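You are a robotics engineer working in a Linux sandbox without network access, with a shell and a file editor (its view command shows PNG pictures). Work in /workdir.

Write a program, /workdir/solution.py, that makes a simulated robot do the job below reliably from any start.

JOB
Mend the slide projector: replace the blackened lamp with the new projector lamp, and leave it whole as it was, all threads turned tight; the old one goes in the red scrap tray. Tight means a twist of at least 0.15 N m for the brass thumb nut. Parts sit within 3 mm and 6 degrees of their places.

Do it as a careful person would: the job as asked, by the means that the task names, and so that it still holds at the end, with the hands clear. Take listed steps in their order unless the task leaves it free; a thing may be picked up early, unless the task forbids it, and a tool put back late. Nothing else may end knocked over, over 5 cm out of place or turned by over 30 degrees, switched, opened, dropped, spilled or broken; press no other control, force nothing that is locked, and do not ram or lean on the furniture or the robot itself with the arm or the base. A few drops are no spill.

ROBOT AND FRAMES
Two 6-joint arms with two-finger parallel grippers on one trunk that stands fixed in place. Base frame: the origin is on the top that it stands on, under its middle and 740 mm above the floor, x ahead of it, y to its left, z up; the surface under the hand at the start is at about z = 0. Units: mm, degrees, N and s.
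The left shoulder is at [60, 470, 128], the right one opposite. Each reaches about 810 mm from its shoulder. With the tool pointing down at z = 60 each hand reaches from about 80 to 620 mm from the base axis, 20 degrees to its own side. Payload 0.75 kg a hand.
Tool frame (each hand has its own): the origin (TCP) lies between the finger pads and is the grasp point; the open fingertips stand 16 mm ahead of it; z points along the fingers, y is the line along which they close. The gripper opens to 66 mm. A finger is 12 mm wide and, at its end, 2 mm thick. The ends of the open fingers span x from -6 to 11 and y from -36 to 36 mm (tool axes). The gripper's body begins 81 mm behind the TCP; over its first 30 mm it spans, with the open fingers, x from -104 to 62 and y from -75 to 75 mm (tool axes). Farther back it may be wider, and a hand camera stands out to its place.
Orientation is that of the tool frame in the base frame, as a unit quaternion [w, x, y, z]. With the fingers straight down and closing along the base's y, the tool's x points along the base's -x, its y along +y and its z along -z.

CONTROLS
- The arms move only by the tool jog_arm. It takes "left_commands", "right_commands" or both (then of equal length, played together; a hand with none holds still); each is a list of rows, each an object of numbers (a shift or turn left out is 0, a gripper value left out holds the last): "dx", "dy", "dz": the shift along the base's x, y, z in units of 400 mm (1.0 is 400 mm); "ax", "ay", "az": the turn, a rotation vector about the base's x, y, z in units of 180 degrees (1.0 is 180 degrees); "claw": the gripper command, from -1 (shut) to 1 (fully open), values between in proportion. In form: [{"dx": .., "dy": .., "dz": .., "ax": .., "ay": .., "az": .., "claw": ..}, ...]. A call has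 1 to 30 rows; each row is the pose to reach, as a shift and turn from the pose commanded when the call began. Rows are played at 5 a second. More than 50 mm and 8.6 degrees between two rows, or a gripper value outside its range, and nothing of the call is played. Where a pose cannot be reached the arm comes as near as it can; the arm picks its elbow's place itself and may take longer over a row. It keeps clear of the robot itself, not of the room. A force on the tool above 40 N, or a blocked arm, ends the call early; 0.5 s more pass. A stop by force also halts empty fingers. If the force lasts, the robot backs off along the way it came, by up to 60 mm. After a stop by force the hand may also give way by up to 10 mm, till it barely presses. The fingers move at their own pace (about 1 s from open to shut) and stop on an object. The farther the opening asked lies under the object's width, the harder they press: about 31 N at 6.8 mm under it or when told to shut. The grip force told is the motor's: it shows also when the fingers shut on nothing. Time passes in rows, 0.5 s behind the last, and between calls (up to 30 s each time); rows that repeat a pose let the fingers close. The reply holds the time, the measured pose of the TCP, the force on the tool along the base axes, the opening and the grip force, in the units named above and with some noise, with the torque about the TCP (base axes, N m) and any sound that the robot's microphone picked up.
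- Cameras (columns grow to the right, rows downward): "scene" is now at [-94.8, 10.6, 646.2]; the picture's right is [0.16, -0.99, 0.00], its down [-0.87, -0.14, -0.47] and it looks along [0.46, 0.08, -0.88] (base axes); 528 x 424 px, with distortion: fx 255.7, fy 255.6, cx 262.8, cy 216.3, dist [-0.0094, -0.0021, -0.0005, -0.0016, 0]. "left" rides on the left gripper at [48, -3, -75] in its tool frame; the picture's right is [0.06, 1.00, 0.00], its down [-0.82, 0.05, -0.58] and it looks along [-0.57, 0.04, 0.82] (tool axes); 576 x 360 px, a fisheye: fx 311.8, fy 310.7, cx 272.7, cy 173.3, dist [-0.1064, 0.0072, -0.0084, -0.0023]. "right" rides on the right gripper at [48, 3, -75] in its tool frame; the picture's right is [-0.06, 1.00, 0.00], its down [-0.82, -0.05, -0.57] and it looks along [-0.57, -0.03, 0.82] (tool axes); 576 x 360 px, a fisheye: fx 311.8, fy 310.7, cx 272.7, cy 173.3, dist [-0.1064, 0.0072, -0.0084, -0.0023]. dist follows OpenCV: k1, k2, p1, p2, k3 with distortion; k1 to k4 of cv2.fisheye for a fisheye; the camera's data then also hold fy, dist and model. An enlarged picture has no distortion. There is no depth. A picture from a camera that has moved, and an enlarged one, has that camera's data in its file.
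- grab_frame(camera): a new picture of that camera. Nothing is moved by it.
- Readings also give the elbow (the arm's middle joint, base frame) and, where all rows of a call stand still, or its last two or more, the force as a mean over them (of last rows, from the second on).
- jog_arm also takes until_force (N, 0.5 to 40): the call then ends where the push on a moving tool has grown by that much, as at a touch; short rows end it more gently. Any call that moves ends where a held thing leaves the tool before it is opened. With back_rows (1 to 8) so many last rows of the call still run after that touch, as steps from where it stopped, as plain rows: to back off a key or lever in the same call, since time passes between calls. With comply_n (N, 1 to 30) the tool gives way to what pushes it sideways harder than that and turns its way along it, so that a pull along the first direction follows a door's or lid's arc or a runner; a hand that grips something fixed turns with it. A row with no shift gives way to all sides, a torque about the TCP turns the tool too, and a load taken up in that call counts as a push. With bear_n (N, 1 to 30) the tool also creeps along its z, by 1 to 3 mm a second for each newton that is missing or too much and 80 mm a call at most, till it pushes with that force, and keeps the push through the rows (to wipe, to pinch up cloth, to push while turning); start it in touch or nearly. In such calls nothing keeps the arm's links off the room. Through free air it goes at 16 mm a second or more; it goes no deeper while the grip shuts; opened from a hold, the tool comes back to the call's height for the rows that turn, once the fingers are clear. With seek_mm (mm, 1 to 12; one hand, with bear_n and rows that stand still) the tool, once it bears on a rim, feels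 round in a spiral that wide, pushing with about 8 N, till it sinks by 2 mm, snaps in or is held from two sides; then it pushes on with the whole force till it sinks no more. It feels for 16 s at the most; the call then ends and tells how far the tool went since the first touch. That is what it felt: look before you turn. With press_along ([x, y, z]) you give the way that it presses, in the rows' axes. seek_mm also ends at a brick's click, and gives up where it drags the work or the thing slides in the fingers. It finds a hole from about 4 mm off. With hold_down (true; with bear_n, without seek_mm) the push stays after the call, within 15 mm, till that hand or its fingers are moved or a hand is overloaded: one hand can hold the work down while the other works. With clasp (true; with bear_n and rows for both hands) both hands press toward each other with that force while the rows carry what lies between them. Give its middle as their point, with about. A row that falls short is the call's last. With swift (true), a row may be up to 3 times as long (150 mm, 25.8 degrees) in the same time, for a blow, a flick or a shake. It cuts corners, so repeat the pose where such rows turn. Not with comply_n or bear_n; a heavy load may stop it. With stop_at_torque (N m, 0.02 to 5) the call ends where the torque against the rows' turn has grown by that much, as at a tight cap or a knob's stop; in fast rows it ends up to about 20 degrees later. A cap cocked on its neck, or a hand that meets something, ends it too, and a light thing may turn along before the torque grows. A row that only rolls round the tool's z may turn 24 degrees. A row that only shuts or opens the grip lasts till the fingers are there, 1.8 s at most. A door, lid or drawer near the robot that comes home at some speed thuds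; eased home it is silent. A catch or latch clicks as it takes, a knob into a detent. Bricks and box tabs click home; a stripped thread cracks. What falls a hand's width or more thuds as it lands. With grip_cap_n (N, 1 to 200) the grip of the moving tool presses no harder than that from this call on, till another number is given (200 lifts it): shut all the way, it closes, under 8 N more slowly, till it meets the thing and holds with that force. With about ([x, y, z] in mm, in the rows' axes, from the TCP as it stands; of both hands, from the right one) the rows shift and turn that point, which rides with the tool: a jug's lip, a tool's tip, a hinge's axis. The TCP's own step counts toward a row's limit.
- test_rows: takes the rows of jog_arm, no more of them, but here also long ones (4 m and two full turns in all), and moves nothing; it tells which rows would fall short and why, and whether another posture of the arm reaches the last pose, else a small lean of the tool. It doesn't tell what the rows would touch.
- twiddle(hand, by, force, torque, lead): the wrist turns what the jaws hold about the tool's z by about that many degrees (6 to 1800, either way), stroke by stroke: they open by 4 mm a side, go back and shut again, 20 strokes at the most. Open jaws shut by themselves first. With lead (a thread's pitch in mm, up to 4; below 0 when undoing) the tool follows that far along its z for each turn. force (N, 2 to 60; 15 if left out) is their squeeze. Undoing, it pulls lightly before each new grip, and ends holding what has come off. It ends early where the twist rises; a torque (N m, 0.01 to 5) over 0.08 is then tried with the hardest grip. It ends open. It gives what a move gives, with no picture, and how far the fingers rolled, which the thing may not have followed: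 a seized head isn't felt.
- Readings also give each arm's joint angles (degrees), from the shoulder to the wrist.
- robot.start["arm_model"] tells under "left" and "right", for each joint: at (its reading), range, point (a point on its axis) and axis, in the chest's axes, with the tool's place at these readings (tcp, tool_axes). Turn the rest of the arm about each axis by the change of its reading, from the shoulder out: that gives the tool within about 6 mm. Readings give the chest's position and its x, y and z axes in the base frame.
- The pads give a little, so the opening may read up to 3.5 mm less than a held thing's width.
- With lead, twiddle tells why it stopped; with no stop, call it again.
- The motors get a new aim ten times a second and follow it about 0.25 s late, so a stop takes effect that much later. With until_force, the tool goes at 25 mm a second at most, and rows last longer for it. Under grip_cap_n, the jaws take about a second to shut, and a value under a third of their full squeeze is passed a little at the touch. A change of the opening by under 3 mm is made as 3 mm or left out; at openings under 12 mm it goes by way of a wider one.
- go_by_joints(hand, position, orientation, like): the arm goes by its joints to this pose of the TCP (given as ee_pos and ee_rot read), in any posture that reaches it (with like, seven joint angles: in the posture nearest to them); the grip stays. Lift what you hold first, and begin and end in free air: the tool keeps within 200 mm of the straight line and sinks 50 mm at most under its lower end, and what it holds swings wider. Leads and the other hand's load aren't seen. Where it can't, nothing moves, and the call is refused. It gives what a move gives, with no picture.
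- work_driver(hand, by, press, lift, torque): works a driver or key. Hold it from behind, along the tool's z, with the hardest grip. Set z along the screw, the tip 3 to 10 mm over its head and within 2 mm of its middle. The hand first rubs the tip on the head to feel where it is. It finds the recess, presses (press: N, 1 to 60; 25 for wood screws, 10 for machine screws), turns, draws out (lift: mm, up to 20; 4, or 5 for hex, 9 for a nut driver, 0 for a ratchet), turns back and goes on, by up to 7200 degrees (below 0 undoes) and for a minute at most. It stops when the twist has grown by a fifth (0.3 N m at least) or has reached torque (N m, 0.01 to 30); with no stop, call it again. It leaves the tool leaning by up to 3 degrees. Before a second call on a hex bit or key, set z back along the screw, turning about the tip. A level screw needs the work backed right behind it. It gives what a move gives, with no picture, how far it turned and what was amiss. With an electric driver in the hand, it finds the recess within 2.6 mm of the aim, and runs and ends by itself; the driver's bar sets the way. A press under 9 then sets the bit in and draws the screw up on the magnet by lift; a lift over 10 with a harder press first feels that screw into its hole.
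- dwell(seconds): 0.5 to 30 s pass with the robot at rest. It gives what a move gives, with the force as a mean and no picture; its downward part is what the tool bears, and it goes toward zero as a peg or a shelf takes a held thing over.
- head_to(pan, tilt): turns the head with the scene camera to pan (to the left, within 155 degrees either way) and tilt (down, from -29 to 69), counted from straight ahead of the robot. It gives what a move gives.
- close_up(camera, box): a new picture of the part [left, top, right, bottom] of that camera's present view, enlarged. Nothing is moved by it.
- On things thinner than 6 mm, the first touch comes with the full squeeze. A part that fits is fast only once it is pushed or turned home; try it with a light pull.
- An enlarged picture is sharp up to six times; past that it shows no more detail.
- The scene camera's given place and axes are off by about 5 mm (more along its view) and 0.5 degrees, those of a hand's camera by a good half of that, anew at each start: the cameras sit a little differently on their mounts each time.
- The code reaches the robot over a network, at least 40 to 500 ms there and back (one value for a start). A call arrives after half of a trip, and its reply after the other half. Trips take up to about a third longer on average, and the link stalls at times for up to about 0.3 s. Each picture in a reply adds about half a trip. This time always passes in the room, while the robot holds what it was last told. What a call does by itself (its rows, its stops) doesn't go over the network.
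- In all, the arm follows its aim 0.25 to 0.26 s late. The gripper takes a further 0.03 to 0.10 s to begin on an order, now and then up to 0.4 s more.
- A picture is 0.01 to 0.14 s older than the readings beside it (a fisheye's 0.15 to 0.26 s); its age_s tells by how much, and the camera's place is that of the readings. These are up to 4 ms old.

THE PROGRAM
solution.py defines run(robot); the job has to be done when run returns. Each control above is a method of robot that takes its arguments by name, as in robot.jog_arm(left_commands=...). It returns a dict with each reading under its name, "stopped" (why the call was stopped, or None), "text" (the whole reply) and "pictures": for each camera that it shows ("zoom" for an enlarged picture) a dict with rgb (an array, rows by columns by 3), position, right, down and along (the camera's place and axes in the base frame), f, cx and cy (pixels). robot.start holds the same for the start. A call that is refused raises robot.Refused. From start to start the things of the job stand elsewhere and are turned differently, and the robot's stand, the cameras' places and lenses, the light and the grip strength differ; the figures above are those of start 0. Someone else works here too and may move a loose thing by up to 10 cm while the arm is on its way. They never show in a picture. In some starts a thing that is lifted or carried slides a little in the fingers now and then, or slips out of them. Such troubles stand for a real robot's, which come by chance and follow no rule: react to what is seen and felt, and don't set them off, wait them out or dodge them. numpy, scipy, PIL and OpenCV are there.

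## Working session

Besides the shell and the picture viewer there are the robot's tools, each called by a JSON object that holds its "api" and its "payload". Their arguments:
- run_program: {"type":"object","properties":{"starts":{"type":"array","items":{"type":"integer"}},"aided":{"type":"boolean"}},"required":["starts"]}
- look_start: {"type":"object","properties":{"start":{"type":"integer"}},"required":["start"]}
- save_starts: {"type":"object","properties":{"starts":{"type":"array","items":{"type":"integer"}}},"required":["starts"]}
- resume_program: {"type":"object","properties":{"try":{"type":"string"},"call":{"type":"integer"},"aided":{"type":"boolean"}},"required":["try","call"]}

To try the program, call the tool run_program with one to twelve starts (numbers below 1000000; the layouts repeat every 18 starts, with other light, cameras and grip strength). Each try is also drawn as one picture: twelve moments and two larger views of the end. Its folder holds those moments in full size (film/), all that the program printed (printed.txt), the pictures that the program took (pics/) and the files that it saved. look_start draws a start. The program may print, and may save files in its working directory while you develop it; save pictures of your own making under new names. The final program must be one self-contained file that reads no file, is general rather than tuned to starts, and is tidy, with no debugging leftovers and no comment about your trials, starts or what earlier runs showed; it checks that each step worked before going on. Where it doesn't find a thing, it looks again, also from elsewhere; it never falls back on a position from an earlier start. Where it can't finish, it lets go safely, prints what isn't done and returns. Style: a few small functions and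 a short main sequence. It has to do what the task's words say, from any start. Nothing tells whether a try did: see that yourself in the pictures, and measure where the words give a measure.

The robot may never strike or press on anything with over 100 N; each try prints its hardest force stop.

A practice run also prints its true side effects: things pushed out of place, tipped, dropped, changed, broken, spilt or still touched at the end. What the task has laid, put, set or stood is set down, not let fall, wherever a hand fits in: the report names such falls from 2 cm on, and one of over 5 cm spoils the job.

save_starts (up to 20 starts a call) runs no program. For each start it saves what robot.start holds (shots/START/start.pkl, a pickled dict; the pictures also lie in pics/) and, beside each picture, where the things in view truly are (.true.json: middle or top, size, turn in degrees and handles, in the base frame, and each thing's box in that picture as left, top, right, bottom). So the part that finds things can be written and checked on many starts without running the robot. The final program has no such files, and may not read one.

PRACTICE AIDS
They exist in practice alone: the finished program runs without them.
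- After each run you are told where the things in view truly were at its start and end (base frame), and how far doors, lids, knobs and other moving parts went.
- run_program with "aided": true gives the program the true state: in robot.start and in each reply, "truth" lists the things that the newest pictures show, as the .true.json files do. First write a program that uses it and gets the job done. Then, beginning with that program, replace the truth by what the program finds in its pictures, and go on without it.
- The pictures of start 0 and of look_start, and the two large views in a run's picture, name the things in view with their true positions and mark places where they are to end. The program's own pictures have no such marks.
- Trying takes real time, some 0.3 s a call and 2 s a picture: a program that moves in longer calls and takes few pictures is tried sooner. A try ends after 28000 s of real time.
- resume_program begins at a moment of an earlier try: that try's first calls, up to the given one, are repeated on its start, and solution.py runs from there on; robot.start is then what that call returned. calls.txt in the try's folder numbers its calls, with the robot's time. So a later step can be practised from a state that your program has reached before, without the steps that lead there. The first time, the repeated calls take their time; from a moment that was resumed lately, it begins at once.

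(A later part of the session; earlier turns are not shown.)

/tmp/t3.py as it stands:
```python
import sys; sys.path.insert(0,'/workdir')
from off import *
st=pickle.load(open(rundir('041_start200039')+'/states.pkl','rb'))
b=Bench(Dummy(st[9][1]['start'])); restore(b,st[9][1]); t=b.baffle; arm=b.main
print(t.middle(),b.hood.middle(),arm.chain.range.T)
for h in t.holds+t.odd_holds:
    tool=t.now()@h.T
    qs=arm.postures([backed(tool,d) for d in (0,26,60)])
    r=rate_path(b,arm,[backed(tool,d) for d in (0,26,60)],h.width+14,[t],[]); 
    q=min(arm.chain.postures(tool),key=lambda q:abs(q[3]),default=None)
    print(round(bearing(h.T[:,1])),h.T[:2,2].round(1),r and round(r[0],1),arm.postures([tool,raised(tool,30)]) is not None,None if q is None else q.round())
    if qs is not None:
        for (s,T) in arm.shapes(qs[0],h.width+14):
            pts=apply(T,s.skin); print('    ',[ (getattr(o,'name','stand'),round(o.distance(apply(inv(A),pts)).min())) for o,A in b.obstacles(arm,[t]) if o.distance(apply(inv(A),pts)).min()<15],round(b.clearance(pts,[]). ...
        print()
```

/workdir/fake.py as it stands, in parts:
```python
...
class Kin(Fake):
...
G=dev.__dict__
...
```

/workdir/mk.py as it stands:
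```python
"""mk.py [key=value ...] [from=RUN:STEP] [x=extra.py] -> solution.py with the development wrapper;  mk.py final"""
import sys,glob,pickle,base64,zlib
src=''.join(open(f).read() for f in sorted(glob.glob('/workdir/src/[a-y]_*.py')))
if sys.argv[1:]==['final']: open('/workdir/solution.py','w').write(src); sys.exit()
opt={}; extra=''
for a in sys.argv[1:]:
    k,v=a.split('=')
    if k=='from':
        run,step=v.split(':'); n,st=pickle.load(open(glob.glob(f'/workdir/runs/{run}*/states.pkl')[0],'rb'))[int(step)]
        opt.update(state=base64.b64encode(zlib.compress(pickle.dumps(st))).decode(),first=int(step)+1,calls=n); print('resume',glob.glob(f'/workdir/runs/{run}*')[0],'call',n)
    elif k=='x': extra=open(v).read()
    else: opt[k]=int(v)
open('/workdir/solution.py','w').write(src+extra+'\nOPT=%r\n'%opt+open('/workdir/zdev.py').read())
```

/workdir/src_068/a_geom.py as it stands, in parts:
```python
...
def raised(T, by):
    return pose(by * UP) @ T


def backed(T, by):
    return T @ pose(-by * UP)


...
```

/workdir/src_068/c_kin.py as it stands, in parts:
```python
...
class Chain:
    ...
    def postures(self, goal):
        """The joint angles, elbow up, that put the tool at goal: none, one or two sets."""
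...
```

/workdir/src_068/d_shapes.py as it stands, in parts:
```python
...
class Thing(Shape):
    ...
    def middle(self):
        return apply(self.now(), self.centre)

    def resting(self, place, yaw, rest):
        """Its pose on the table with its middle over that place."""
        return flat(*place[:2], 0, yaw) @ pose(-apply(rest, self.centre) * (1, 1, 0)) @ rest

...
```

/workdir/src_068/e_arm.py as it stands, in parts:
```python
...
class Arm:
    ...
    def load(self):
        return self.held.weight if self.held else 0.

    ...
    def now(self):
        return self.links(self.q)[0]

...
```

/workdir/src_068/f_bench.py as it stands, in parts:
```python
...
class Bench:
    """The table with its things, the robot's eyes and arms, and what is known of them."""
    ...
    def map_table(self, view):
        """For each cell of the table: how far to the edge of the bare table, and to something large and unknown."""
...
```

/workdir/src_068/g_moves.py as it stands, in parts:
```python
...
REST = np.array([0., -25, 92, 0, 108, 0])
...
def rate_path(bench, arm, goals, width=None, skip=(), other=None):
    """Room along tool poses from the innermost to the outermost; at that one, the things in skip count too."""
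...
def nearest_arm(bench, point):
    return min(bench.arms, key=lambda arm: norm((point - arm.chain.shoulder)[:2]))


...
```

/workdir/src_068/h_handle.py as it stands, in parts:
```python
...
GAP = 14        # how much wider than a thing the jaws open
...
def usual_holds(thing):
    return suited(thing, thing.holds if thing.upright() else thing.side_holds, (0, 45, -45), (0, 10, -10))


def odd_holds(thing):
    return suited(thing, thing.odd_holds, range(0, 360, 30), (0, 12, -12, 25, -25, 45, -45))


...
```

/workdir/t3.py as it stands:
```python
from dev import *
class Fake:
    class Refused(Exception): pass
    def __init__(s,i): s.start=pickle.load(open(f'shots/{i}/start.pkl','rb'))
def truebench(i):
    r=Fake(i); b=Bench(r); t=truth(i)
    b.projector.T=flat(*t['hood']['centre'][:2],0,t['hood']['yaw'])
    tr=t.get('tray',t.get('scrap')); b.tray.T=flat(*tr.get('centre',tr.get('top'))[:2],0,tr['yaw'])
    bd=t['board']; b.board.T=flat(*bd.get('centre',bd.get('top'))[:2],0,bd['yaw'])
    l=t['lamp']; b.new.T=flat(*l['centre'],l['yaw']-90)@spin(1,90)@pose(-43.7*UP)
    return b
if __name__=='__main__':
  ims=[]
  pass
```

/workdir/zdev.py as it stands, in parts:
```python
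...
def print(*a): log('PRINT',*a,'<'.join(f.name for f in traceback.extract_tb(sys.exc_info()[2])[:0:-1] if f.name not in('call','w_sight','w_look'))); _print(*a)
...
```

```bash
cd /workdir && cat t24.py; cat dev.py | head -40; cat fake.py | head -70
```

```text
"""takeability of a thing that fell beside the projector"""
from fake import *
G['choose']=oc
import builtins; P=builtins.print
what=sys.argv[1]; hood_on=int(sys.argv[2]); N=int(sys.argv[3]); res={}; t0=time.time()
for i in range(0,18,2):
    r=Kin(i); tb=truebench(i); b=r.b=Bench(r)
    for t,u in zip(b.things,tb.things): t.T=u.T
    b.main=nearest_arm(b,b.hood.middle()); b.map_table(b.head.lens)
    t=eval('b.'+what); R=np.random.default_rng(i); n=0
    if not hood_on:
        for u in (*b.nuts,b.hood,b.baffle,b.chimney): u.on,u.T=None,None
    while n<N:
        k=R.integers(len(t.rests)); p=apply(b.projector.T,(R.uniform(-130,100),R.uniform(-130,130),0))
        T=t.resting(p,R.uniform(0,360),t.rests[k])
        c=b.clearance(apply(T,t.skin),b.stand+[(o,o.now()) for o in b.known() if o is not t]).min()
        if not 0<c<45: continue
        n+=1; t.on,t.T=None,T
        ok=any(can_take(b,a,t,h) for h in (usual_holds,odd_holds) for a in b.arms)
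        res.setdefault(k,[]).append((c,ok))
for k,v in sorted(res.items()):
    v=np.array(v); P(what,'rest',k,'n',len(v),'ok',v[:,1].mean().round(2),[v[(v[:,0]>=a)&(v[:,0]<a+15),1].mean().round(2) for a in (0,15,30)])
P(round(time.time()-t0),'s')
import json,pickle,glob,os,sys,time
from PIL import Image
for _f in sorted(glob.glob('/workdir/src/[a-y]_*.py')): exec(compile(open(_f).read(),_f,'exec'))
np.set_printoptions(precision=2,suppress=True,linewidth=200)
def loadpic(path):
    path=path.replace('.png','')
    d=json.load(open(path+'.json')); d['rgb']=np.array(Image.open(path+'.png').convert('RGB'))
    return View(d)
def crop(im,box,scale,grid=20):
    if isinstance(im,str): im=np.array(Image.open(im).convert('RGB'))
    l,t,r,b=box
    c=cv2.resize(im[t:b,l:r],None,fx=scale,fy=scale,interpolation=cv2.INTER_CUBIC)
    if grid:
      for x in range((l//grid+1)*grid,r,grid):
        X=int((x-l+.5)*scale); cv2.line(c,(X,0),(X,8),(255,255,0),1); cv2.putText(c,str(x),(X-10,20),0,.35,(255,255,0))
      for y in range((t//grid+1)*grid,b,grid):
        Y=int((y-t+.5)*scale); cv2.line(c,(0,Y),(8,Y),(255,255,0),1); cv2.putText(c,str(y),(10,Y+4),0,.35,(255,255,0))
    return c
def overlay(view,things,scale=1.5,step=4,gain=1.0,used=None):
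    im=cv2.resize(np.clip(view.rgb*gain,0,255).astype(np.uint8),None,fx=scale,fy=scale,interpolation=cv2.INTER_CUBIC)
    rows=outline(view,things,used if used is not None else range(len(things)),step)
    if len(rows):
      uv=view.pixels(placed(rows,[T for _,T in things]))
      cols=[(255,0,255),(255,255,0),(0,255,255),(255,60,60),(80,255,80),(255,255,255)]
      for r,p in zip(rows,uv):
        p=(p+.5)*scale-.5
        cv2.circle(im,(int(p[0]*16),int(p[1]*16)),10,cols[int(r[0])%6],-1,cv2.LINE_AA,4)
    return im
def sheet(ims,out='pics/a.png',cols=3):
    w=max(i.shape[1] for i in ims);h=max(i.shape[0] for i in ims)
    cols=min(cols,len(ims))
    W=np.zeros((h*((len(ims)+cols-1)//cols),w*cols,3),np.uint8)
    for k,i in enumerate(ims): W[h*(k//cols):h*(k//cols)+i.shape[0],w*(k%cols):w*(k%cols)+i.shape[1]]=i
    Image.fromarray(W).save(out)
def hit(view,Tc,uv,axis,val):
    """point where pixel's ray meets plane; Tc = camera pose in object frame"""
    r=view.rays(np.array(uv,float))@Tc[:3,:3].T
    t=(val-Tc[axis,3])/r[...,axis]
    return Tc[:3,3]+r*t[...,None]
def loadrun(run,tags=None):
"""Kinematic dry run of the planner on the saved layouts."""
from t3 import *
import dev,traceback
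class Kin(Fake):
    def __init__(s,i):
        super().__init__(i); s.n=0; s.b=None
        s.ch={k:Chain(s.start,k) for k in('left','right')}
        s.q={k:np.array(s.start[k+'_joint angles'])[s.ch[k].real]*s.ch[k].sense for k in s.ch}
        s.aim={k:s.ch[k].tool(s.q[k]) for k in s.ch}; s.w={k:66. for k in s.ch}; s.swings=0
    def reply(s):
        r={'stopped':None,'text':'snap'}; s.n+=1
        for k,c in s.ch.items():
            T=c.tool(s.q[k]); x,y,z,w=Rotation.from_matrix(T[:3,:3]).as_quat()
            r.update({k+'_ee_pos':T[:3,3],k+'_ee_rot':[w,x,y,z],k+'_force':[0,0,0],k+'_ft_torque':[0,0,0],k+'_gripper_width':s.w[k],k+'_joint angles':np.insert(s.q[k]*c.sense,2,0)})
        return r
    def jog_arm(s,**kw):
        k='left' if 'left_commands' in kw else 'right'; rows=kw[k+'_commands']; A=s.aim[k]; prev=np.zeros(6)
        assert 1<=len(rows)<=30
        for r in rows:
            v=np.array([r['dx']*400,r['dy']*400,r['dz']*400,r['ax']*180,r['ay']*180,r['az']*180])
            assert norm((v-prev)[:3])<50; prev=v
            s.aim[k]=moved(A,v); s.q[k]=s.ch[k].near(s.aim[k],s.q[k]);  s.q[k]=s.ch[k].near(s.aim[k],s.q[k])
            if 'claw' in r: s.w[k]=max((r['claw']+1)*33,s.want if r['claw']==-1 else 0)
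        return s.reply()
    def go_by_joints(s,hand,position,orientation,like):
        s.q[hand]=np.array(like)[s.ch[hand].real]*s.ch[hand].sense; s.aim[hand]=s.ch[hand].tool(s.q[hand]); s.swings+=1; return s.reply()
G=dev.__dict__
og=Arm.grasp
def grasp(a,t,w): a.robot.want=w; return og(a,t,w)
Arm.grasp=grasp
Arm.adapt=lambda a:None
of=Arm.feel
Arm.feel=lambda a,goal,way,give,beyond=0,step=0:(a.go(goal),0)[1]
Bench.look=lambda *a,**k:1.
Bench.sight=lambda *a,**k:None
Bench.sight_fingers=lambda *a,**k:None
Bench.spot=lambda *a,**k:True
Head.wide=lambda h:h.lens
G['tighten']=lambda *a:1
osn=spin_nut
def sn(arm,nut,by,**k): osn(arm,nut,by,**k); return True
G['spin_nut']=sn
oc=choose; LOG=[]
def choose_(options,rate,what,*a):
    n=[0]; best=[-99]
    def r(o):
        n[0]+=1; x=rate(o)
        if x: best[0]=max(best[0],x[0])
        return x
    try: return oc(options,r,what,*a)
    finally:
        if -99<best[0]<0 and n[0]>8: LOG.append(f'{what[:24]}:{n[0]}/{best[0]:.0f}')
G['choose']=choose_
ow=way
def way_(b,a,e,want,trials):
    t=time.time(); r=ow(b,a,e,want,trials)
    if r and want<7: LOG.append(f'way{want}/{len(r)}/{time.time()-t:.0f}s')
    return r
G['way']=way_
def dry(i,draw=False):
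    r=Kin(i); r.want=23.4; tb=truebench(i); b=Bench(r)
    for a in b.arms: a.lag.gains[:]=0
    for t,u in zip(b.things,tb.things): t.T=u.T
    t0=time.time(); LOG.clear(); im=None
    try:
        for what,f,args in steps_of(b):
            r.want=23.4; f(b,*args)
            if f is throw_out or (f is take_off and args[0] is b.chimney): im=plan_picture(b)
        res='ok'
    except Trouble as e: print(''.join(traceback.format_tb(e.__traceback__)[-3:])); res=f'FAIL {what}: {e}'; im=plan_picture(b)
```

```bash
cd /workdir && cat > t27.py <<'E'
"""the baffle of 700028: room of each hold"""
from fake import *
G['choose']=oc
import builtins; P=builtins.print
i=700028%18
r=Kin(i); tb=truebench(i); b=r.b=Bench(r)
for t,u in zip(b.things,tb.things): t.T=u.T
b.main=nearest_arm(b,b.hood.middle()); b.map_table(b.head.lens)
P(i,b.main.side,b.projector.T[:3,3],[ (s,T[:3,3]) for s,T in b.stand])
b.hood.on,b.hood.T=None,b.hood.resting((218,-239),98,np.eye(4))
for n,p in zip(b.nuts,((337,-177),(155,-60))): n.on,n.T=None,n.resting(p,0,np.eye(4))
t=b.baffle; t.on,t.T=None,t.resting((139,26),125,np.eye(4))
for a in b.arms: a.q=REST.copy()
for a in b.arms:
  for nm,hs in (('usual',usual_holds(t)),('odd',odd_holds(t))):
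    out=[]
    for h in hs:
        tool=t.now()@h.T
        x=a.postures([tool,raised(tool,30)]) is not None and rate_path(b,a,[backed(tool,d) for d in (0,26,60)],h.width+GAP,[t],[])
        out.append((round(x[0],1),x[1][0].round().astype(int).tolist()) if x else None)
    P(a.side,nm,out)
E
python3 t27.py; python3 mk.py raw=0 tries=7
```

```text
8 right [304. -53.   0.] [(<dev.Shape object at 0x7fcfe9a8c5f0>, array([0., 0., 0.])), (<dev.Shape object at 0x7fcfe9bce580>, array([ 60., 470., 128.])), (<dev.Shape object at 0x7fcfe9bce580>, array([  60., -470.,  128.]))]
left usual [(1.2, [80, 27, 93, 0, 60, -155]), (1.2, [80, 28, 92, 0, 60, 25]), (0.9, [78, 34, 81, 5, 76, -159]), (0.9, [82, 22, 103, -8, 45, 32]), (1.5, [83, 21, 104, -8, 44, -147]), (1.5, [78, 35, 79, 5, 77, 21])]
left odd [(1.1, [79, 30, 87, 3, 68, -157]), (1.1, [81, 24, 98, -3, 53, 28]), (1.3, [81, 24, 99, -3, 52, -152]), (1.3, [79, 31, 86, 3, 68, 23]), None, (-9.8, [90, 16, 124, -76, 22, 103]), (-12.0, [90, 16, 125, -77, 22, -75]), None, (1.2, [80, 27, 92, 0, 60, -65]), (1.2, [80, 27, 93, 0, 60, 115]), (-4.6, [75, 25, 97, 14, 55, -78]), (0.9, [85, 31, 87, -11, 69, 124]), (-0.1, [85, 31, 86, -11, 69, -55]), (-13.5, [74, 25, 98, 14, 54, 101]), (-22.5, [62, 26, 105, 51, 55, -115]), (-24.2, [94, 44, 71, -30, 92, 135]), (-25.6, [94, 45, 70, -30, 92, -45]), (-23.1, [62, 27, 105, 51, 55, 64])]
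right usual [(1.2, [-81, 37, 76, 0, 67, 44]), (1.2, [-81, 36, 77, 0, 67, -136]), (0.9, [-77, 31, 86, -11, 55, 53]), (0.9, [-84, 43, 65, 8, 81, -141]), (1.5, [-84, 44, 63, 8, 82, 39]), (1.5, [-77, 31, 87, -11, 54, -126])]
right odd [(1.1, [-79, 34, 81, -5, 61, 48]), (1.1, [-82, 39, 71, 4, 74, -139]), (1.3, [-83, 40, 70, 4, 75, 41]), (1.3, [-79, 33, 82, -5, 60, -132]), (-9.9, [-68, 27, 104, -57, 40, 100]), None, None, (-9.7, [-67, 27, 105, -58, 40, -79]), (1.2, [-81, 36, 77, 0, 67, 134]), (1.2, [-81, 37, 76, 0, 67, -46]), (-5.0, [-78, 43, 65, -8, 81, 139]), (0.9, [-85, 31, 86, 11, 55, -55]), (-0.1, [-85, 31, 87, 11, 55, 124]), (-13.5, [-77, 44, 64, -8, 82, -40]), None, (-24.2, [-95, 27, 103, 56, 42, -100]), (-25.6, [-95, 27, 104, 57, 42, 78]), None]
```

{"api": "run_program", "payload": {"starts": [700028], "aided": true}}

```text
start 700028: the program ran to its end; ended at 1012 s after 688 calls; force stops 0; side effects: none; picture: runs/069_start700028/film.png
truly, at the start (base frame, mm): slide projector middle [291.0, 11.0, 87.0], turned 102.0 degrees; lamp hood middle [304.0, -54.0, 107.0], turned 102.0 degrees; new projector lamp middle [316.0, 172.0, 16.0], turned -130.0 degrees; brass thumb nut middle [341.0, -46.0, 178.0], turned 102.0 degrees; brass thumb nut middle [267.0, -61.0, 178.0], turned 102.0 degrees; scrap top [40.0, -166.0, 4.0], turned 72.0 degrees; spare lamp parts board middle [442.0, 297.0, 11.0], turned 18.0 degrees; red scrap tray middle [40.0, -166.0, 15.0], turned 72.0 degrees
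truly, at the end (base frame, mm): slide projector middle [292.0, 11.0, 87.0], turned 102.0 degrees; lamp hood middle [304.0, -53.0, 106.0], turned 102.0 degrees; new projector lamp middle [305.0, -54.0, 79.0], turned -123.0 degrees; brass thumb nut middle [342.0, -46.0, 178.0], turned 87.0 degrees; brass thumb nut middle [268.0, -61.0, 178.0], turned 129.0 degrees; blackened lamp middle [37.0, -168.0, 20.0], turned -30.0 degrees; scrap top [41.0, -166.0, 4.0], turned 72.0 degrees; spare lamp parts board middle [442.0, 297.0, 11.0], turned 18.0 degrees
truly, parts that move: toaster browning dial turns from 0 (shut) to 250 (open) degrees: 100 at the start, 100 to 100 on the way, 100 at the end; toaster cancel button slides from 0 (shut) to 2 (open) mm: -0 at the start, -0 to -0 on the way, -0 at the end; toaster lever slides from 0 (shut) to 76 (open) mm: -0 at the start, -0 to -0 on the way, -0 at the end
Done.
```

```bash
cd /workdir && cp final_068.py solution.py; sed -n 1,158p src/f_bench.py
```

```text
# ---------------------------------------------------------------- the bench: seeing

CELL, CORNER = 10., np.array([-400., -800.])        # the map of the table
TALL = 280.                                         # height taken for anything large that is not known
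SURE = 0.65                                         # share of its outline by which a thing counts as seen


class Bench:
    """The table with its things, the robot's eyes and arms, and what is known of them."""

    def __init__(self, robot):
        self.belief = Belief(left=Arm.spread, right=Arm.spread, head=Head.spread, projector=np.array([30, 30, 10]))
        self.robot, self.head = robot, Head(robot, self.belief)
        self.arms = [Arm(robot, side, self.belief) for side in ('left', 'right')]
        self.projector, self.tray, self.board = make_projector(), make_tray(), make_board()
        self.nuts = [make_nut(-38), make_nut(38)]
        self.hood, self.baffle, self.chimney = make_hood(), make_baffle(), make_chimney()
        self.old, self.new = make_lamp('old lamp', 'dark'), make_lamp('new lamp', 'blue')
        parts = [*self.nuts, self.hood, self.baffle, self.chimney, self.old]
        for part in parts:
            part.on, part.T = self.projector, part.seat
        self.things = [self.projector, *parts, self.new, self.tray, self.board]
        self.stand = [(POLE, np.eye(4))] + [(FOOT, pose(arm.chain.shoulder)) for arm in self.arms]
        self.main = self.arms[0]            # the arm that works at the projector
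        self.bare = self.to_wall = None     # maps of the table
        self.reserved = []                  # room that is kept free when parts are set down

    def known(self):
        return [t for t in self.things if (t.on if isinstance(t.on, Thing) else t).T is not None]

    def other(self, arm):
        return self.arms[arm is self.arms[0]]

    def shown_on(self, thing):
        """The parts on a thing, but for those under the hood."""
        return [t for t in ([*self.nuts, self.hood] if self.hood.on is thing else self.things) if t.on is thing]

    def robot_in(self, view, eye):
        """The robot's own pieces, as that eye sees them."""
        shapes = self.stand + [s for arm in self.arms for s in arm.shapes()[:2 if arm is eye else 5]]
        return [(shape.pieces, inv(view.T) @ T) for shape, T in shapes]

    def scene(self, view, eye, without=()):
        return [(t.pieces, inv(view.T) @ t.now()) for t in self.known() if t not in without] + self.robot_in(view, eye)

    def fit(self, view, eye, loose, camera=np.full(6, 1e-3), slides=0):
        """Fit the camera and things, loose = {thing: (frame, spread)}, each about its frame; the first thing leads.

        slides: the reach, in mm, of a search beforehand. Returns the fit, how well it went, and the things' poses."""
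        things, frames = list(loose), [frame for frame, _ in loose.values()]
        before, rest = [inv(frame) @ t.now() for t, frame in zip(things, frames)], self.scene(view, eye, things)
        spread, used = np.concatenate([camera] + [s for _, s in loose.values()]), range(len(things))
        middle, camera_loose = apply(inv(view.T), things[0].middle()), camera[3] > 0.1
        px = view.f[0] / norm(middle)

        def poses(x):
            return [frame @ nudge(v) @ T for frame, v, T in zip(frames, x[6:].reshape(-1, 6), before)]

        def scene(x):
            fixed, free = inv(view.T), inv(view.T @ nudge(x[:6]))
            return [(t.pieces, (fixed if t.on is eye else free) @ T) for t, T in zip(things, poses(x))] + rest

        def slid(x, most):
            for turn in shifts(view, scene(x), used, int(np.clip(slides * px, 8, 130)), most):
                way = frames[0][:3, :3].T @ view.T[:3, :3] @ (rot(turn).T @ middle - middle)
                yield x + np.r_[np.zeros(3), turn * camera_loose, way * (not camera_loose), np.zeros(len(x) - 9)]

        steps, best = (max(2.2 * px, 8), max(1.4 * px, 6), 5, 3, 2, 1.5, 1.5), (-1, None)
        for i, x in enumerate(first_guesses(spread, slid if slides else None)):
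            fit = Fit(view, scene, spread, used, x, steps)
            best = max(best, (fit.share(px=max(1.2, 0.35 * px)), fit), key=lambda b: b[0])
            if best[0] > 0.85 - 0.03 * i:
                break
        return best[1], best[0], poses(best[1].x)

    def play_of(self, thing, eye, doubt):
        """The frame about which a thing may be off, and by how much."""
        if thing.on is eye:
            swivel = 1 if thing in self.nuts else doubt + 4
            return eye.now() @ pose(TIPS), np.array([doubt + 1.5, 0.5, doubt + 1.5, 1, swivel, 1.5])
        if isinstance(thing.on, Arm):
            return pose(thing.middle()), np.array([doubt, doubt, doubt, 1.5, 1.5, 1.5])
        tilt = 1.5 if thing.on is None and thing.upright() else 4
        height = min(doubt, 1.5 if thing in self.nuts and thing.on is None else 4)
        return pose(thing.middle()), np.array([doubt, doubt, height, tilt, tilt, 1 + doubt / 2])

    def look(self, eye, thing, doubt=3., view=None):
        """Measure a thing that is within about `doubt` mm of where it is thought to be. Returns how well it is seen."""
        view = view or eye.picture(thing.middle(), norm(thing.size) / 2 + 4 + 1.5 * doubt)
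        loose = {t: self.play_of(thing, eye, doubt) for t in [thing] + self.shown_on(thing)}
        _, share, poses = self.fit(view, eye, loose, slides=2.5 * doubt * (doubt > 2))
        if share < SURE + 0.1 and doubt < 5:
            return self.look(eye, thing, 7.)
        if share > SURE:
            thing.put_at(poses[0], thing.on)
        return share

    def sight(self, eye, part=None, doubt=1.5, radius=75):
        """Measure the eye against the projector, and with it the thing in its hand and the given part."""
        projector, shown = self.projector, self.hood if self.hood.on is eye else part
        view = eye.picture(shown.middle() if shown else apply(projector.now(), (20, 0, 115)),
                           radius + 2 * doubt + 25 * (self.hood.on is eye))
        loose = {projector: (projector.now(), np.full(6, 1e-3))}
        for t in self.known():
            if t is part or t.on is eye:
                loose[t] = self.play_of(t, eye, 1.5 if t.on is eye else 3.)
            elif t in self.shown_on(projector):
                loose[t] = t.now(), np.array([0.4, 0.4, 0.3, 0.15, 0.15, 0.4])
        fit, share, poses = self.fit(view, eye, loose, np.repeat([1.6, 0.45], 3) * doubt, 4 * doubt * (doubt > 2))
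        if share < (0.7 if doubt < 8 else 0.6):
            if doubt > 8:
                lose(projector)
            if eye.held:
                self.look(eye, eye.held, 7.)
            return self.sight(eye, part, 9., radius + 20)
        for k, (t, T) in enumerate(zip(loose, poses)):
            if (t is part or t.on is eye) and fit.share(k, 2) > 0.6:
                t.put_at(T, t.on)
            elif t is part:
                lose(t)
        self.belief.loosen('projector', np.array([0.15, 0.15, 0.05]) * (100 if doubt > 8 else 1))
        self.belief.loosen(eye.side, 0.03 * (np.arange(len(eye.spread)) < 6))
        self.learn_from(eye, view, fit)

    def learn_from(self, eye, view, fit):
        """Share out between the eye and the projector's place how far the camera was off in a fit."""
        place = self.projector.now()
        seen = inv(view.T @ nudge(fit.x[:6])) @ place

        def miss(x, p):
            d = seen @ inv(place @ flat(p[0], p[1], 0, p[2])) @ view.pose(x)
            return np.r_[d[:3, 3], rotvec(d)]

        self.learn((eye.side, 'projector'), miss, fit.cov[:6, :6] + np.diag([0.15] * 3 + [0.04] * 3) ** 2)

    def learn(self, names, miss, noise):
        self.belief.learn(names, miss, noise)
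        x, y, yaw = self.belief['projector']
        self.projector.T = self.projector.T @ flat(x, y, 0, yaw)
        self.belief.x[self.belief.part['projector']] = 0

    def sight_fingers(self, arm):
        """Measure the camera against its own fingers."""
        def scene(x):
            tool = inv(arm.camera() @ nudge(x[:6]))
            return [(FINGERS[s].exact, tool @ pose((0, s * (arm.width + x[6]) / 2, 0))) for s in FINGERS]

        view, mount, tips = arm.picture(arm.now()[:3, 3], 38), arm.belief[arm.side][30:], apply(inv(arm.camera()), TIPS)
        turns = shifts(view, scene(np.zeros(7)), (0, 1), 70, 3)
        fits = [Fit(view, scene, [4] * 3 + [0.3] * 3 + [0.5], (0, 1), np.r_[tips - rot(turn).T @ tips, np.zeros(4)],
                    (14, 10, 7, 5, 3, 2, 2)) for turn in turns]
        fit = max(fits, key=lambda f: f.share(px=2))
        if fit.share(px=2) > 0.8:
            noise = fit.cov[:6, :6] + np.diag([0.3] * 3 + [0.1] * 3) ** 2
            self.learn((arm.side,), lambda x: x[30:] - mount - fit.x[:6], noise)
```

```bash
cd /workdir; grep -n "STEP\|PRINT" runs/069_start700028/log.txt; sed -n '/STEP 4/,/STEP 5/p' runs/069_start700028/log.txt | cut -c1-220 | tail -22;  sed -n '/STEP 9/,/STEP 10/p' runs/069_start700028/log.txt | cut -c1-220 | head -24; for f in 481 485 503 508; do python3 -c "
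import json;d=json.load(open('runs/068_start700028/pics/${f}_zoom.json'));print(d['position'],d['along'],d['f'])"; done
```

```text
1:===== STEP 0 prepare [] t 0 cpu 0
51:===== STEP 1 take_off ['thumb nut'] t 43.5 cpu 11
127:===== STEP 2 take_off ['thumb nut'] t 184.6 cpu 12
188:===== STEP 3 take_off ['hood'] t 278.8 cpu 14
230:===== STEP 4 take_off ['heat baffle'] t 326.4 cpu 15
273:===== STEP 5 take_off ['chimney'] t 368.4 cpu 16
314:===== STEP 6 throw_out ['old lamp', ''] t 413.0 cpu 17
360:===== STEP 7 put_on ['new lamp'] t 461.6 cpu 18
448:===== STEP 8 put_on ['chimney'] t 558.0 cpu 24
501:===== STEP 9 put_on ['heat baffle'] t 610.5 cpu 26
565:===== STEP 10 put_on ['hood'] t 677.8 cpu 27
617:===== STEP 11 put_on ['thumb nut'] t 731.8 cpu 28
693:===== STEP 12 put_on ['thumb nut'] t 858.3 cpu 30
781:===== STEP 13 throw_out ['old lamp'] t 1009.3 cpu 32
783:===== STEP 14 draw_back [] t 1009.3 cpu 32
786:PRINT Done. 
352.1 r carry<swing<swing B[133.9  -6.1 172. ] ln[-0.2  0.4] j6 44 lag[-1.8  1.4  5.5  0.4] F[-0.5, 0.3, 0.6] Mz-0.04 w11.3/33.8  
352.9 r swing<swing<put B[133.8  -6.3 170.9] ln[-0.2  0.2] j6 44 lag F[-0.2, -0.6, 0.4] Mz-0.05 w11.3/32.7  
355.1 r carry<swing<swing B[137.8  23.   67.6] ln[-0.4  0.6] j6 44 lag[1.1 2.2 6.  0. ] F[-0.2, 0.3, 0.8] Mz-0.05 w11.3/33.2  
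355.9 r swing<swing<put B[137.7  23.   66.2] ln[-0.4  0.4] j6 44 lag F[-0.7, -1.6, 0.1] Mz-0.05 w11.3/32.9  
  FIT35 r look<check_hold<put 0.99 n493 0.1s  | heat baffle 0.99 [ 0.1  0.  -0.2  0.  -0.1  0. ]
   -> heat baffle [139.5  21.3  52.6] axis [ 0. -0.  1.] yaw 124 inhand [ 1.  -0.5  6.2] [ 0.01 -0.   -1.  ] err [-0.5 -2.3 -0.6] tilt [1]
357.6 r go<put<park B[138.3  23.8  37.4] ln[-0.2  0.8] j6 45 lag[1.  1.9 5.3 0.1] F[-1.0, 1.4, 1.2] Mz-0.03 w11.3/32.8  
358.6 r go<feel<put B[138.8  22.9  35.5] ln[-0.   0.4] j6 44 lag[ 1.3  5.9  9.3 -0.3] F[-1.7, -6.6, -0.5] Mz0.03 w11.3/33.1  
359.8 r go<feel<put B[138.5  23.4  33.3] ln[-0.1  0.5] j6 44 lag[0.6 2.1 5.3 0.2] F[-0.1, 0.3, 1.5] Mz-0.05 w11.3/33.0  
360.6 r go<feel<put B[138.7  23.4  30.6] ln[-0.2  0.3] j6 44 lag[0.6 2.1 5.5 0.1] F[-0.2, -0.6, 0.9] Mz-0.07 w11.3/32.9  
361.4 r go<feel<put B[138.6  23.8  27.9] ln[-0.2  0.5] j6 44 lag[0.5 1.7 5.7 0.3] F[0.0, -0.3, 0.4] Mz-0.07 w11.3/32.8  
362.3 r go<feel<put B[138.6  23.3  25.8] ln[-0.2  0.5] j6 44 lag[0.6 2.3 5.3 0.3] F[-0.2, 1.0, 1.1] Mz-0.04 w11.3/32.9  
363.1 r go<feel<put B[138.4  22.9  23.4] ln[-0.2  0.4] j6 44 lag[0.9 2.7 5.1 0.2] F[0.0, 1.1, 3.2] Mz-0.04 w11.3/33.0  
364.0 r go<feel<put B[138.5  22.9  22.9] ln[-0.2  0.4] j6 44 lag[1.1 3.4 3.8 0.2] F[-0.3, -1.4, 5.3] Mz-0.03 w11.3/32.7  
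365.0 r go<feel<put B[138.6  23.3  22.5] ln[-0.2  0.4] j6 44 lag[0.9 2.3 1.1 0.2] F[-0.1, -1.0, 7.4] Mz-0.06 w11.3/32.5  
365.8 r go<put<park B[138.6  23.3  22.5] ln[-0.2  0.4] j6 44 lag[ 0.9  2.4  5.6 -0. ] F[-0.9, -3.0, 3.6] Mz-0.07 w11.3/32.9  
366.8 r jaws<let_go<put B[140.   24.2  22.4] ln[-0.1  0.8] j6 44 lag[-0.6  1.5  5.7 -0. ] F[1.0, 1.1, 5.4] Mz0.0 w25.1/0.1  
368.4 r go<let_go<put B[139.5  23.4  63.2] ln[-0.2  0.9] j6 44 lag[ 1.   7.1 22.4  0.2] F[0.7, 0.7, -3.0] Mz0.06 w25.4/0.0  
  FIT36 r look<check<park 1.00 n704 0.1s  | heat baffle 1.00 [-0.7  0.8  1.  -0.9 -0.  -0.1]
   -> heat baffle [139.3  21.   10. ] axis [-0.    0.01  1.  ] yaw 124 err [-0.3 -2.  -1. ] tilt [0]
CHECKPOINT 4 calls 239 True
===== STEP 5 take_off ['chimney'] t 368.4 cpu 16
===== STEP 9 put_on ['heat baffle'] t 610.5 cpu 26
612.6 r jaws<approach<grip P[  1.2   3.8 166.5] ln[ 0.8 -0.1] j6 114 lag[ 2.3  0.7 17.8 -0. ] F[1.2, 3.8, -0.4] Mz-0.04 w26.4/0.0  
613.7 r swing<swing<reach P[-37.2  37.5 265.9] ln[ 0.8 -0.1] j6 114 lag F[0.4, 0.3, -2.6] Mz0.03 w26.4/0.2  
615.4 r swing<swing<reach B[136.9  24.3  80.9] ln[ 0.  -0.7] j6 45 lag F[1.0, 0.6, 1.8] Mz0.06 w26.4/0.0  
  FIT67 r look<measure<approach 1.00 n731 0.1s  | heat baffle 1.00 [ 1.   1.1 -3.9  0.2 -0.2 -0.7]
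   -> heat baffle [140.3  22.    6.1] axis [-0.    0.01  1.  ] yaw 123 err [-1.3 -3.   2.9] tilt [0]
616.5 r jaws<approach<grip B[137.3  24.2  79.7] ln[ 0.1 -0.7] j6 45 lag[-2.2  1.5  5.7  0. ] F[1.0, 1.3, 1.2] Mz0.05 w26.4/0.0  
619.6 r swing<swing<reach B[137.6  -6.4 142.1] ln[-7.3  9.9] j6 -127 lag F[1.7, 7.2, -0.8] Mz0.09 w26.4/0.0  
620.7 r swing<swing<reach B[145.8  13.   42.8] ln[-6.4  9.3] j6 -127 lag F[0.0, 1.0, 2.5] Mz-0.01 w26.4/0.1  
  FIT68 r look<measure<approach 0.99 n567 0.0s  | heat baffle 0.99 [-0.8 -0.9 -1.7  1.   0.3  0.9]
   -> heat baffle [139.5  21.1   4.4] axis [ 0.   -0.01  1.  ] yaw 124 err [-0.5 -2.1  4.6] tilt [0]
621.7 r go<settle<approach B[145.7  11.2  38.4] ln[-6.8 10.1] j6 -125 lag[ 2.8  3.7 16.8  0.1] F[2.6, 8.4, -1.4] Mz0.0 w26.4/0.0  
622.9 r go<feel<grip B[145.   13.3  30.6] ln[-6.6 10.4] j6 -125 lag[-2.5  2.8  4.2  0.7] F[-0.1, -0.8, 2.0] Mz0.0 w26.4/0.0  
623.9 r go<feel<grip B[144.2  14.8  21.6] ln[-6.6 10.3] j6 -125 lag[-2.5  3.4  4.8  0.8] F[0.7, -1.6, 1.3] Mz-0.01 w26.4/0.2  
624.7 r go<feel<grip B[144.   16.4  20.6] ln[-6.5 10.7] j6 -125 lag[-3.   3.5 -0.3  0.7] F[-0.1, -5.1, 9.0] Mz0.04 w26.7/0.7  
625.5 r go<grip<pick B[143.3  14.3  20.6] ln[-6.7 10.1] j6 -124 lag[-1.   6.1 17.8  0.2] F[1.9, 2.9, -3.0] Mz-0.03 w26.4/0.2  
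626.5 r jaws<grasp<grip B[142.9  14.3  21.2] ln[-6.8 10.1] j6 -124 lag[-0.6  6.  17.2  0.2] F[1.9, 3.7, 0.0] Mz0.03 w11.3/32.6  
627.3 r jaws<grasp<grip B[142.9  14.2  21.3] ln[-6.8 10.1] j6 -124 lag[-0.6  6.1 17.1  0.2] F[1.4, 4.5, 0.0] Mz-0.01 w11.3/33.5  
628.7 r go<lift_out<pick B[143.2  12.6  26.4] ln[-6.7  9.8] j6 -125 lag[-0.   9.4 23.5 -0.1] F[-0.1, 0.0, -5.0] Mz0.04 w11.3/33.0  
629.5 r go<settle<lift_out B[142.3  12.3  27.2] ln[-7.   9.7] j6 -125 lag[ 0.2  9.8 22.7  0.3] F[0.6, -0.1, -5.0] Mz-0.08 w11.3/33.0  
630.3 r go<settle<lift_out B[142.7  14.   28.9] ln[-6.9  9.9] j6 -124 lag[ 0.6  8.9 22.5 -0.3] F[0.4, -0.4, -3.8] Mz0.04 w11.3/33.3  
631.5 r go<lift_out<pick B[143.2  14.3  49.4] ln[-6.7  9.8] j6 -126 lag[-0.1  7.7 23.7 -0.3] F[0.5, 0.3, -5.3] Mz0.03 w11.3/33.1  
  FIT69 r look<check_hold<lift_out 0.97 n439 0.0s  | heat baffle 0.98 [ 0.2  0.5 -2.8  0.1 -0.1 -0.6]
   -> heat baffle [138.5  20.1  35.3] axis [0. 0. 1.] yaw 125 inhand [-1.3  0.4  7.7] [ 0.21 -0.   -0.98] err [-0.5 -1.1  0.7] tilt [0]
[168.0, -17.6, 151.8] [-0.3546, 0.4733, -0.8064] 456.6
[139.1, 40.0, 124.1] [0.1467, -0.3508, -0.9249] 399.1
[104.5, 137.8, 200.1] [0.1246, -0.5768, -0.8073] 737.1
[166.5, -17.2, 151.4] [-0.3441, 0.4742, -0.8104] 459.1
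```

```bash
cd /workdir && grep -n "fingers\|CAL\|inhand\|MISFIT\|TIGHTEN" runs/069_start700028/log.txt | cut -c1-230; sed -n '/STEP 4/,/STEP 5/p' runs/069_start700028/log.txt | cut -c1-200 | head -20
```

```text
12:  FIT fingers [0.94, 0.78, 0.78] [-3.03 -0.66  3.72  0.2   0.69 -1.04  0.44] [0.31 0.41 1.58 0.14 0.19 0.1  0.41]
26:CAL right [-1.33 -0.2  -0.88  3.67 -0.32 -1.5 ] [-1.43  0.87  1.14  0.13  0.25 -0.18] [-1.41  0.27 -2.6   0.2   0.43 -0.68] [308.65 -56.89] 102.17119964915452 err [-4.7  2.9  0.3] tilt [0]
28:  FIT fingers [1.0, 0.93, 0.76] [ 3.79  1.77  4.92  0.03  0.28 -0.29 -0.06] [0.24 0.41 1.44 0.11 0.15 0.07 0.37]
41:CAL left [ 0.08  0.34 -0.73 -3.5   1.28 -1.43] [-0.27 -2.77  0.47  0.21  0.26 -0.02] [ 3.7   1.89  5.61  0.08  0.12 -0.25] [309.22 -53.33] 102.11259394869394 err [-5.2 -0.7  0.3] tilt [0]
105:   -> thumb nut [345.4 -46.1 211.6] axis [-0.02  0.    1.  ] yaw -146 inhand [-3.2  0.5 17.5] [ 0.02 -0.02 -1.  ] err [-3.4 -0.9  0.4] tilt [1, 0]
112:   -> thumb nut [ 339.6 -178.4   59.8] axis [-0.01 -0.01  1.  ] yaw -111 inhand [-3.3  0.3 17.3] [ 0.03 -0.02 -1.  ] err [-3.6 -0.6  0.2] tilt [0, 0]
167:   -> thumb nut [268.6 -63.1 217.2] axis [ 0.01 -0.01  1.  ] yaw -139 inhand [-3.5  0.6 10.8] [ 0.    0.01 -1.  ] err [-1.6  0.1 -2.2] tilt [0, 1]
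168:   -> thumb nut [268.6 -63.1 217.2] axis [ 0.01 -0.01  1.  ] yaw -139 inhand [-3.5  0.6 10.8] [ 0.    0.01 -1.  ] err [-1.6  0.1 -2.2] tilt [0, 1]
174:   -> thumb nut [158.4 -59.8  58.8] axis [-0.01 -0.    1.  ] yaw -125 inhand [-3.4  0.1 10.7] [ 0.01  0.01 -1.  ] err [-1.4  0.8 -1.8] tilt [0, 1]
208:   -> hood [306.2 -53.1 259.1] axis [-0.   -0.01  1.  ] yaw 102 inhand [ -1.    0.1 134.7] [ 0.2   0.   -0.98] err [-2.2 -0.9 -1.1] tilt [0]
215:   -> hood [ 219.3 -239.9  119.1] axis [-0.   -0.01  1.  ] yaw 98 inhand [ -1.    0.1 134.6] [ 0.2   0.   -0.98] err [-1.3 -0.1 -2.1] tilt [0]
249:   -> heat baffle [306.2 -51.1 192.5] axis [0.   0.02 1.  ] yaw 103 inhand [ 1.  -0.5  6.4] [ 0.01 -0.   -1.  ] err [-2.2 -2.9 -1.5] tilt [0]
257:   -> heat baffle [139.5  21.3  52.6] axis [ 0. -0.  1.] yaw 124 inhand [ 1.  -0.5  6.2] [ 0.01 -0.   -1.  ] err [-0.5 -2.3 -0.6] tilt [1]
293:   -> chimney [305.9 -51.1 236.4] axis [0.01 0.01 1.  ] yaw 102 inhand [ 0.7  0.5 78.1] [ 0.01 -0.   -1.  ] err [-0.9 -1.9 -1.4] tilt [1]
300:   -> chimney [ 178.3 -138.4   93.3] axis [0. 0. 1.] yaw 113 inhand [ 0.7  0.5 78.1] [ 0.01 -0.   -1.  ] err [-0.3 -0.6 -2.3] tilt [0]
333:   -> old lamp [306.2 -52.1 231.4] axis [-0.    0.01  1.  ] yaw 102 inhand [ 1.   1.3 61.3] [-0.01 -0.01 -1.  ] err [-0.2 -0.9 -3.4] tilt [0]
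342:   -> old lamp [  43.6 -166.5   79.3] axis [-0.44 -0.71  0.56] yaw -20 inhand [ 1.1  1.5 60.6] [-0.01 -0.01 -1.  ] err [-3.6 -2.5 -5.3] tilt [55]
385:   -> new lamp [320.1 170.9  47.5] axis [ 0.8  -0.61  0.02] yaw -121 inhand [ 4.  -0.2 41.5] [ 0.94 -0.01  0.33] err [-3.1  0.1 -1.5] tilt [90]
400:   -> new lamp [263.    3.6 284.6] axis [-0.27 -0.66  0.7 ] yaw -113 inhand [ 3.8 -0.3 41.6] [ 0.94 -0.01  0.33] err [-2.   0.4 -2.6] tilt [46]
404:   -> new lamp [260.2   6.1 290.2] axis [-0.26 -0.68  0.69] yaw -113 inhand [ 8.8  3.4 38.7] [ 0.94 -0.01  0.35] err [ 0.8 -3.1 -7.2] tilt [46]
408:   -> new lamp [261.7   6.7 287.9] axis [-0.25 -0.69  0.68] yaw -114 inhand [ 7.9  2.2 41.2] [ 0.93 -0.01  0.36] err [-0.7 -3.7 -4.9] tilt [46]
422:   -> new lamp [261.6   4.5 287.5] axis [-0.27 -0.66  0.7 ] yaw -8 inhand [ 0.7  0.6 61.5] [-0.01  0.03 -1.  ] err [-1.6 -1.5 -5.5] tilt [46]
426:   -> new lamp [305.  -48.6 226.1] axis [0.01 0.01 1.  ] yaw 102 inhand [ 0.7  0.6 61.9] [-0.02  0.03 -1.  ] err [-0.  -0.4 -4.1] tilt [1]
446:MISFIT new lamp [0.6 0.4] [ 0.06  0.11  1.87  0.36 -0.17 -0.08] err [-2.2 -3.  -1.6] tilt [0]
469:   -> chimney [ 178.7 -137.6   77.6] axis [0.   0.01 1.  ] yaw 113 inhand [ 0.8  0.7 77.8] [ 0.01  0.   -1.  ] err [-0.7 -1.4  0.4] tilt [0]
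476:   -> chimney [305.2 -48.  236.4] axis [ 0. -0.  1.] yaw 102 inhand [ 0.8  0.7 77.9] [ 0.01  0.   -1.  ] err [-1.2 -2.   0.6] tilt [0]
499:MISFIT chimney [1.  0.2] [ 1.54  0.55  0.18  0.16  0.01 -0.19] err [-2.2 -2.6 -0.4] tilt [0]
524:   -> heat baffle [138.5  20.1  35.3] axis [0. 0. 1.] yaw 125 inhand [-1.3  0.4  7.7] [ 0.21 -0.   -0.98] err [-0.5 -1.1  0.7] tilt [0]
532:   -> heat baffle [305.6 -50.2 193.8] axis [-0. -0.  1.] yaw 102 inhand [-1.2  0.4  7.8] [ 0.2  -0.   -0.98] err [-1.6 -1.8  0.2] tilt [1]
563:MISFIT heat baffle [0.8 0.6] [ 0.41  0.85 -0.53 -0.17 -0.49  0.26] err [-1.9 -2.1  0. ] tilt [0]
584:   -> hood [ 219.4 -238.3  102. ] axis [ 0. -0.  1.] yaw 98 inhand [ -1.3   0.5 134.8] [ 0.2  -0.   -0.98] err [-1.4 -1.7  0. ] tilt [0]
591:   -> hood [306.1 -52.8 259.4] axis [0. 0. 1.] yaw 101 inhand [ -1.3   0.5 134.9] [ 0.2  -0.   -0.98] err [-2.1 -2.2  1.6] tilt [1]
615:MISFIT hood [0.7 0.2] [ 1.29  0.29  0.29  0.02 -0.19  0.07] err [-1.2 -2.8  0.1] tilt [0]
636:   -> thumb nut [157.7 -55.7  44.8] axis [-0.01 -0.01  1.  ] yaw -126 inhand [-3.6 -0.5 11.5] [-0.   -0.01 -1.  ] err [-0.7 -1.3  2.2] tilt [0, 0]
644:   -> thumb nut [268.7 -57.4 201.1] axis [0. 0. 1.] yaw -139 inhand [-3.3 -0.5 11. ] [-0.01 -0.01 -1.  ] err [-1.7 -2.6  0.9] tilt [0, 1]
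688:TIGHTEN 0.338
691:MISFIT thumb nut [0.8 0.5] [ 0.55 -0.09  0.74 -0.42 -0.25  0.11] err [-1.3 -2.4 -0.2] tilt [0, 0]
712:   -> thumb nut [ 334.6 -178.3   43.7] axis [-0.02 -0.    1.  ] yaw -111 inhand [-1.8 -0.5 10.6] [ 0.01 -0.01 -1.  ] err [-2.6 -1.7  1.3] tilt [1, 0]
719:   -> thumb nut [342.1 -41.9 202. ] axis [0.   0.01 1.  ] yaw -146 inhand [-1.6 -0.6 10.2] [-0.   -0.02 -1.  ] err [-2.1 -3.1  1. ] tilt [1, 0]
776:TIGHTEN 0.325
779:MISFIT thumb nut [1.1 0.4] [ 0.03 -0.32  1.12 -0.32  0.16  0.06] err [-1.9 -2.8 -0.6] tilt [0, 0]
===== STEP 4 take_off ['heat baffle'] t 326.4 cpu 15
327.7 r jaws<approach<grip B[ 223.9 -253.8  190.1] ln[-1.1 11.7] j6 -125 lag[ 2.6  1.8  9.4 -0.1] F[0.3, -0.2, -2.4] Mz0.0 w25.7/0.0  
328.8 r swing<swing<reach B[ 189.1 -288.7  249.5] ln[-1.2 12.2] j6 -125 lag F[0.1, -1.4, -2.9] Mz0.04 w25.7/0.0  
331.8 r swing<swing<reach P[  2.    0.3 215.5] ln[-0.5  0.3] j6 44 lag F[-5.3, -7.3, -3.8] Mz-0.05 w25.7/0.0  
  FIT32 r sight<measure<approach 0.96 n973 0.1s cam [ 1.4 -1.2 -0.7 -0.1  0.   0. ] | heat baffle 1.00 [-0.   0.4  0.4 -0.4  0.1  0.2]
332.9 r jaws<approach<grip P[  1.9   1.3 215.2] ln[-0.5  0.3] j6 44 lag[-1.   2.5  8.9  0.5] F[-5.0, -7.7, -3.5] Mz-0.08 w25.7/0.0  
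334.0 r go<reach<approach P[  3.7  -0.5 182.4] ln[-0.5  0.3] j6 45 lag[-2.4 -0.4 17.1  0.5] F[6.2, 7.7, 1.8] Mz-0.06 w25.7/0.0  
  FIT33 r sight<measure<approach 0.95 n793 0.1s cam [-0.  -0.   0.9 -0.   0.1 -0.2] | heat baffle 1.00 [ 0.  -0.3 -0.8  0.2 -0.  -0. ]
335.1 r go<settle<approach P[  3.3  -0.4 181.8] ln[-0.3  0.4] j6 45 lag[ 1.2 -2.5 16.9 -0.2] F[4.9, 9.1, 2.2] Mz-0.07 w25.7/0.1  
336.1 r go<feel<grip P[  2.3   0.1 172. ] ln[-0.2  0.1] j6 45 lag[ 1.1 -1.3 17.1 -0.7] F[5.7, 8.4, 1.8] Mz0.07 w25.7/0.0  
337.4 r go<feel<grip P[  2.1  -0.1 163.6] ln[-0.2  0. ] j6 45 lag[ 1.4  0.   4.3 -0.6] F[0.2, 0.1, 2.2] Mz0.01 w25.7/0.2  
338.1 r go<feel<grip P[  1.9  -0.4 161.4] ln[-0.  -0.1] j6 45 lag[ 0.8  0.3 -0.1 -0.5] F[1.6, 2.5, 12.2] Mz0.07 w25.9/0.7  
338.9 r go<grip<pick P[  2.    0.5 161.4] ln[-0.5  0.2] j6 44 lag[-0.5  4.3  9.7  0.1] F[-2.7, -8.4, -2.0] Mz0.04 w25.7/0.1  
340.1 r jaws<grasp<grip P[  3.    0.6 161.4] ln[-0.3  0.2] j6 44 lag[-0.2  3.4  9.7  0.1] F[0.5, -1.0, 1.6] Mz0.01 w11.3/33.2  
340.9 r jaws<grasp<grip P[  3.    0.6 161.4] ln[-0.3  0.2] j6 44 lag[-0.2  3.4  9.7  0.1] F[-0.5, -2.2, 1.6] Mz0.04 w11.3/32.8  
342.2 r go<lift_out<pick P[  2.7   1.  167.9] ln[-0.4  0.4] j6 45 lag[-0.1  3.4 11.5  0.1] F[-2.9, -6.5, -3.4] Mz0.07 w11.3/33.1  
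343.0 r go<settle<lift_out P[  2.8   1.1 169.9] ln[-0.4  0.4] j6 44 lag[-0.9  2.4 21.3 -0. ] F[1.1, 2.1, -3.1] Mz0.08 w11.3/32.8  
344.6 r go<lift_out<pick P[  3.    1.8 206.6] ln[-0.6  0.4] j6 44 lag[ 0.2  2.7 10.5  0.6] F[-5.7, -8.5, -4.7] Mz-0.04 w11.3/33.2  
  FIT34 r look<check_hold<lift_out 0.99 n499 0.1s  | heat baffle 0.99 [ 0.6  0.5 -0.6 -0.1  0.5 -1. ]
   -> heat baffle [306.2 -51.1 192.5] axis [0.   0.02 1.  ] yaw 103 inhand [ 1.  -0.5  6.4] [ 0.01 -0.   -1.  ] err [-2.2 -2.9 -1.5] tilt [0]
```

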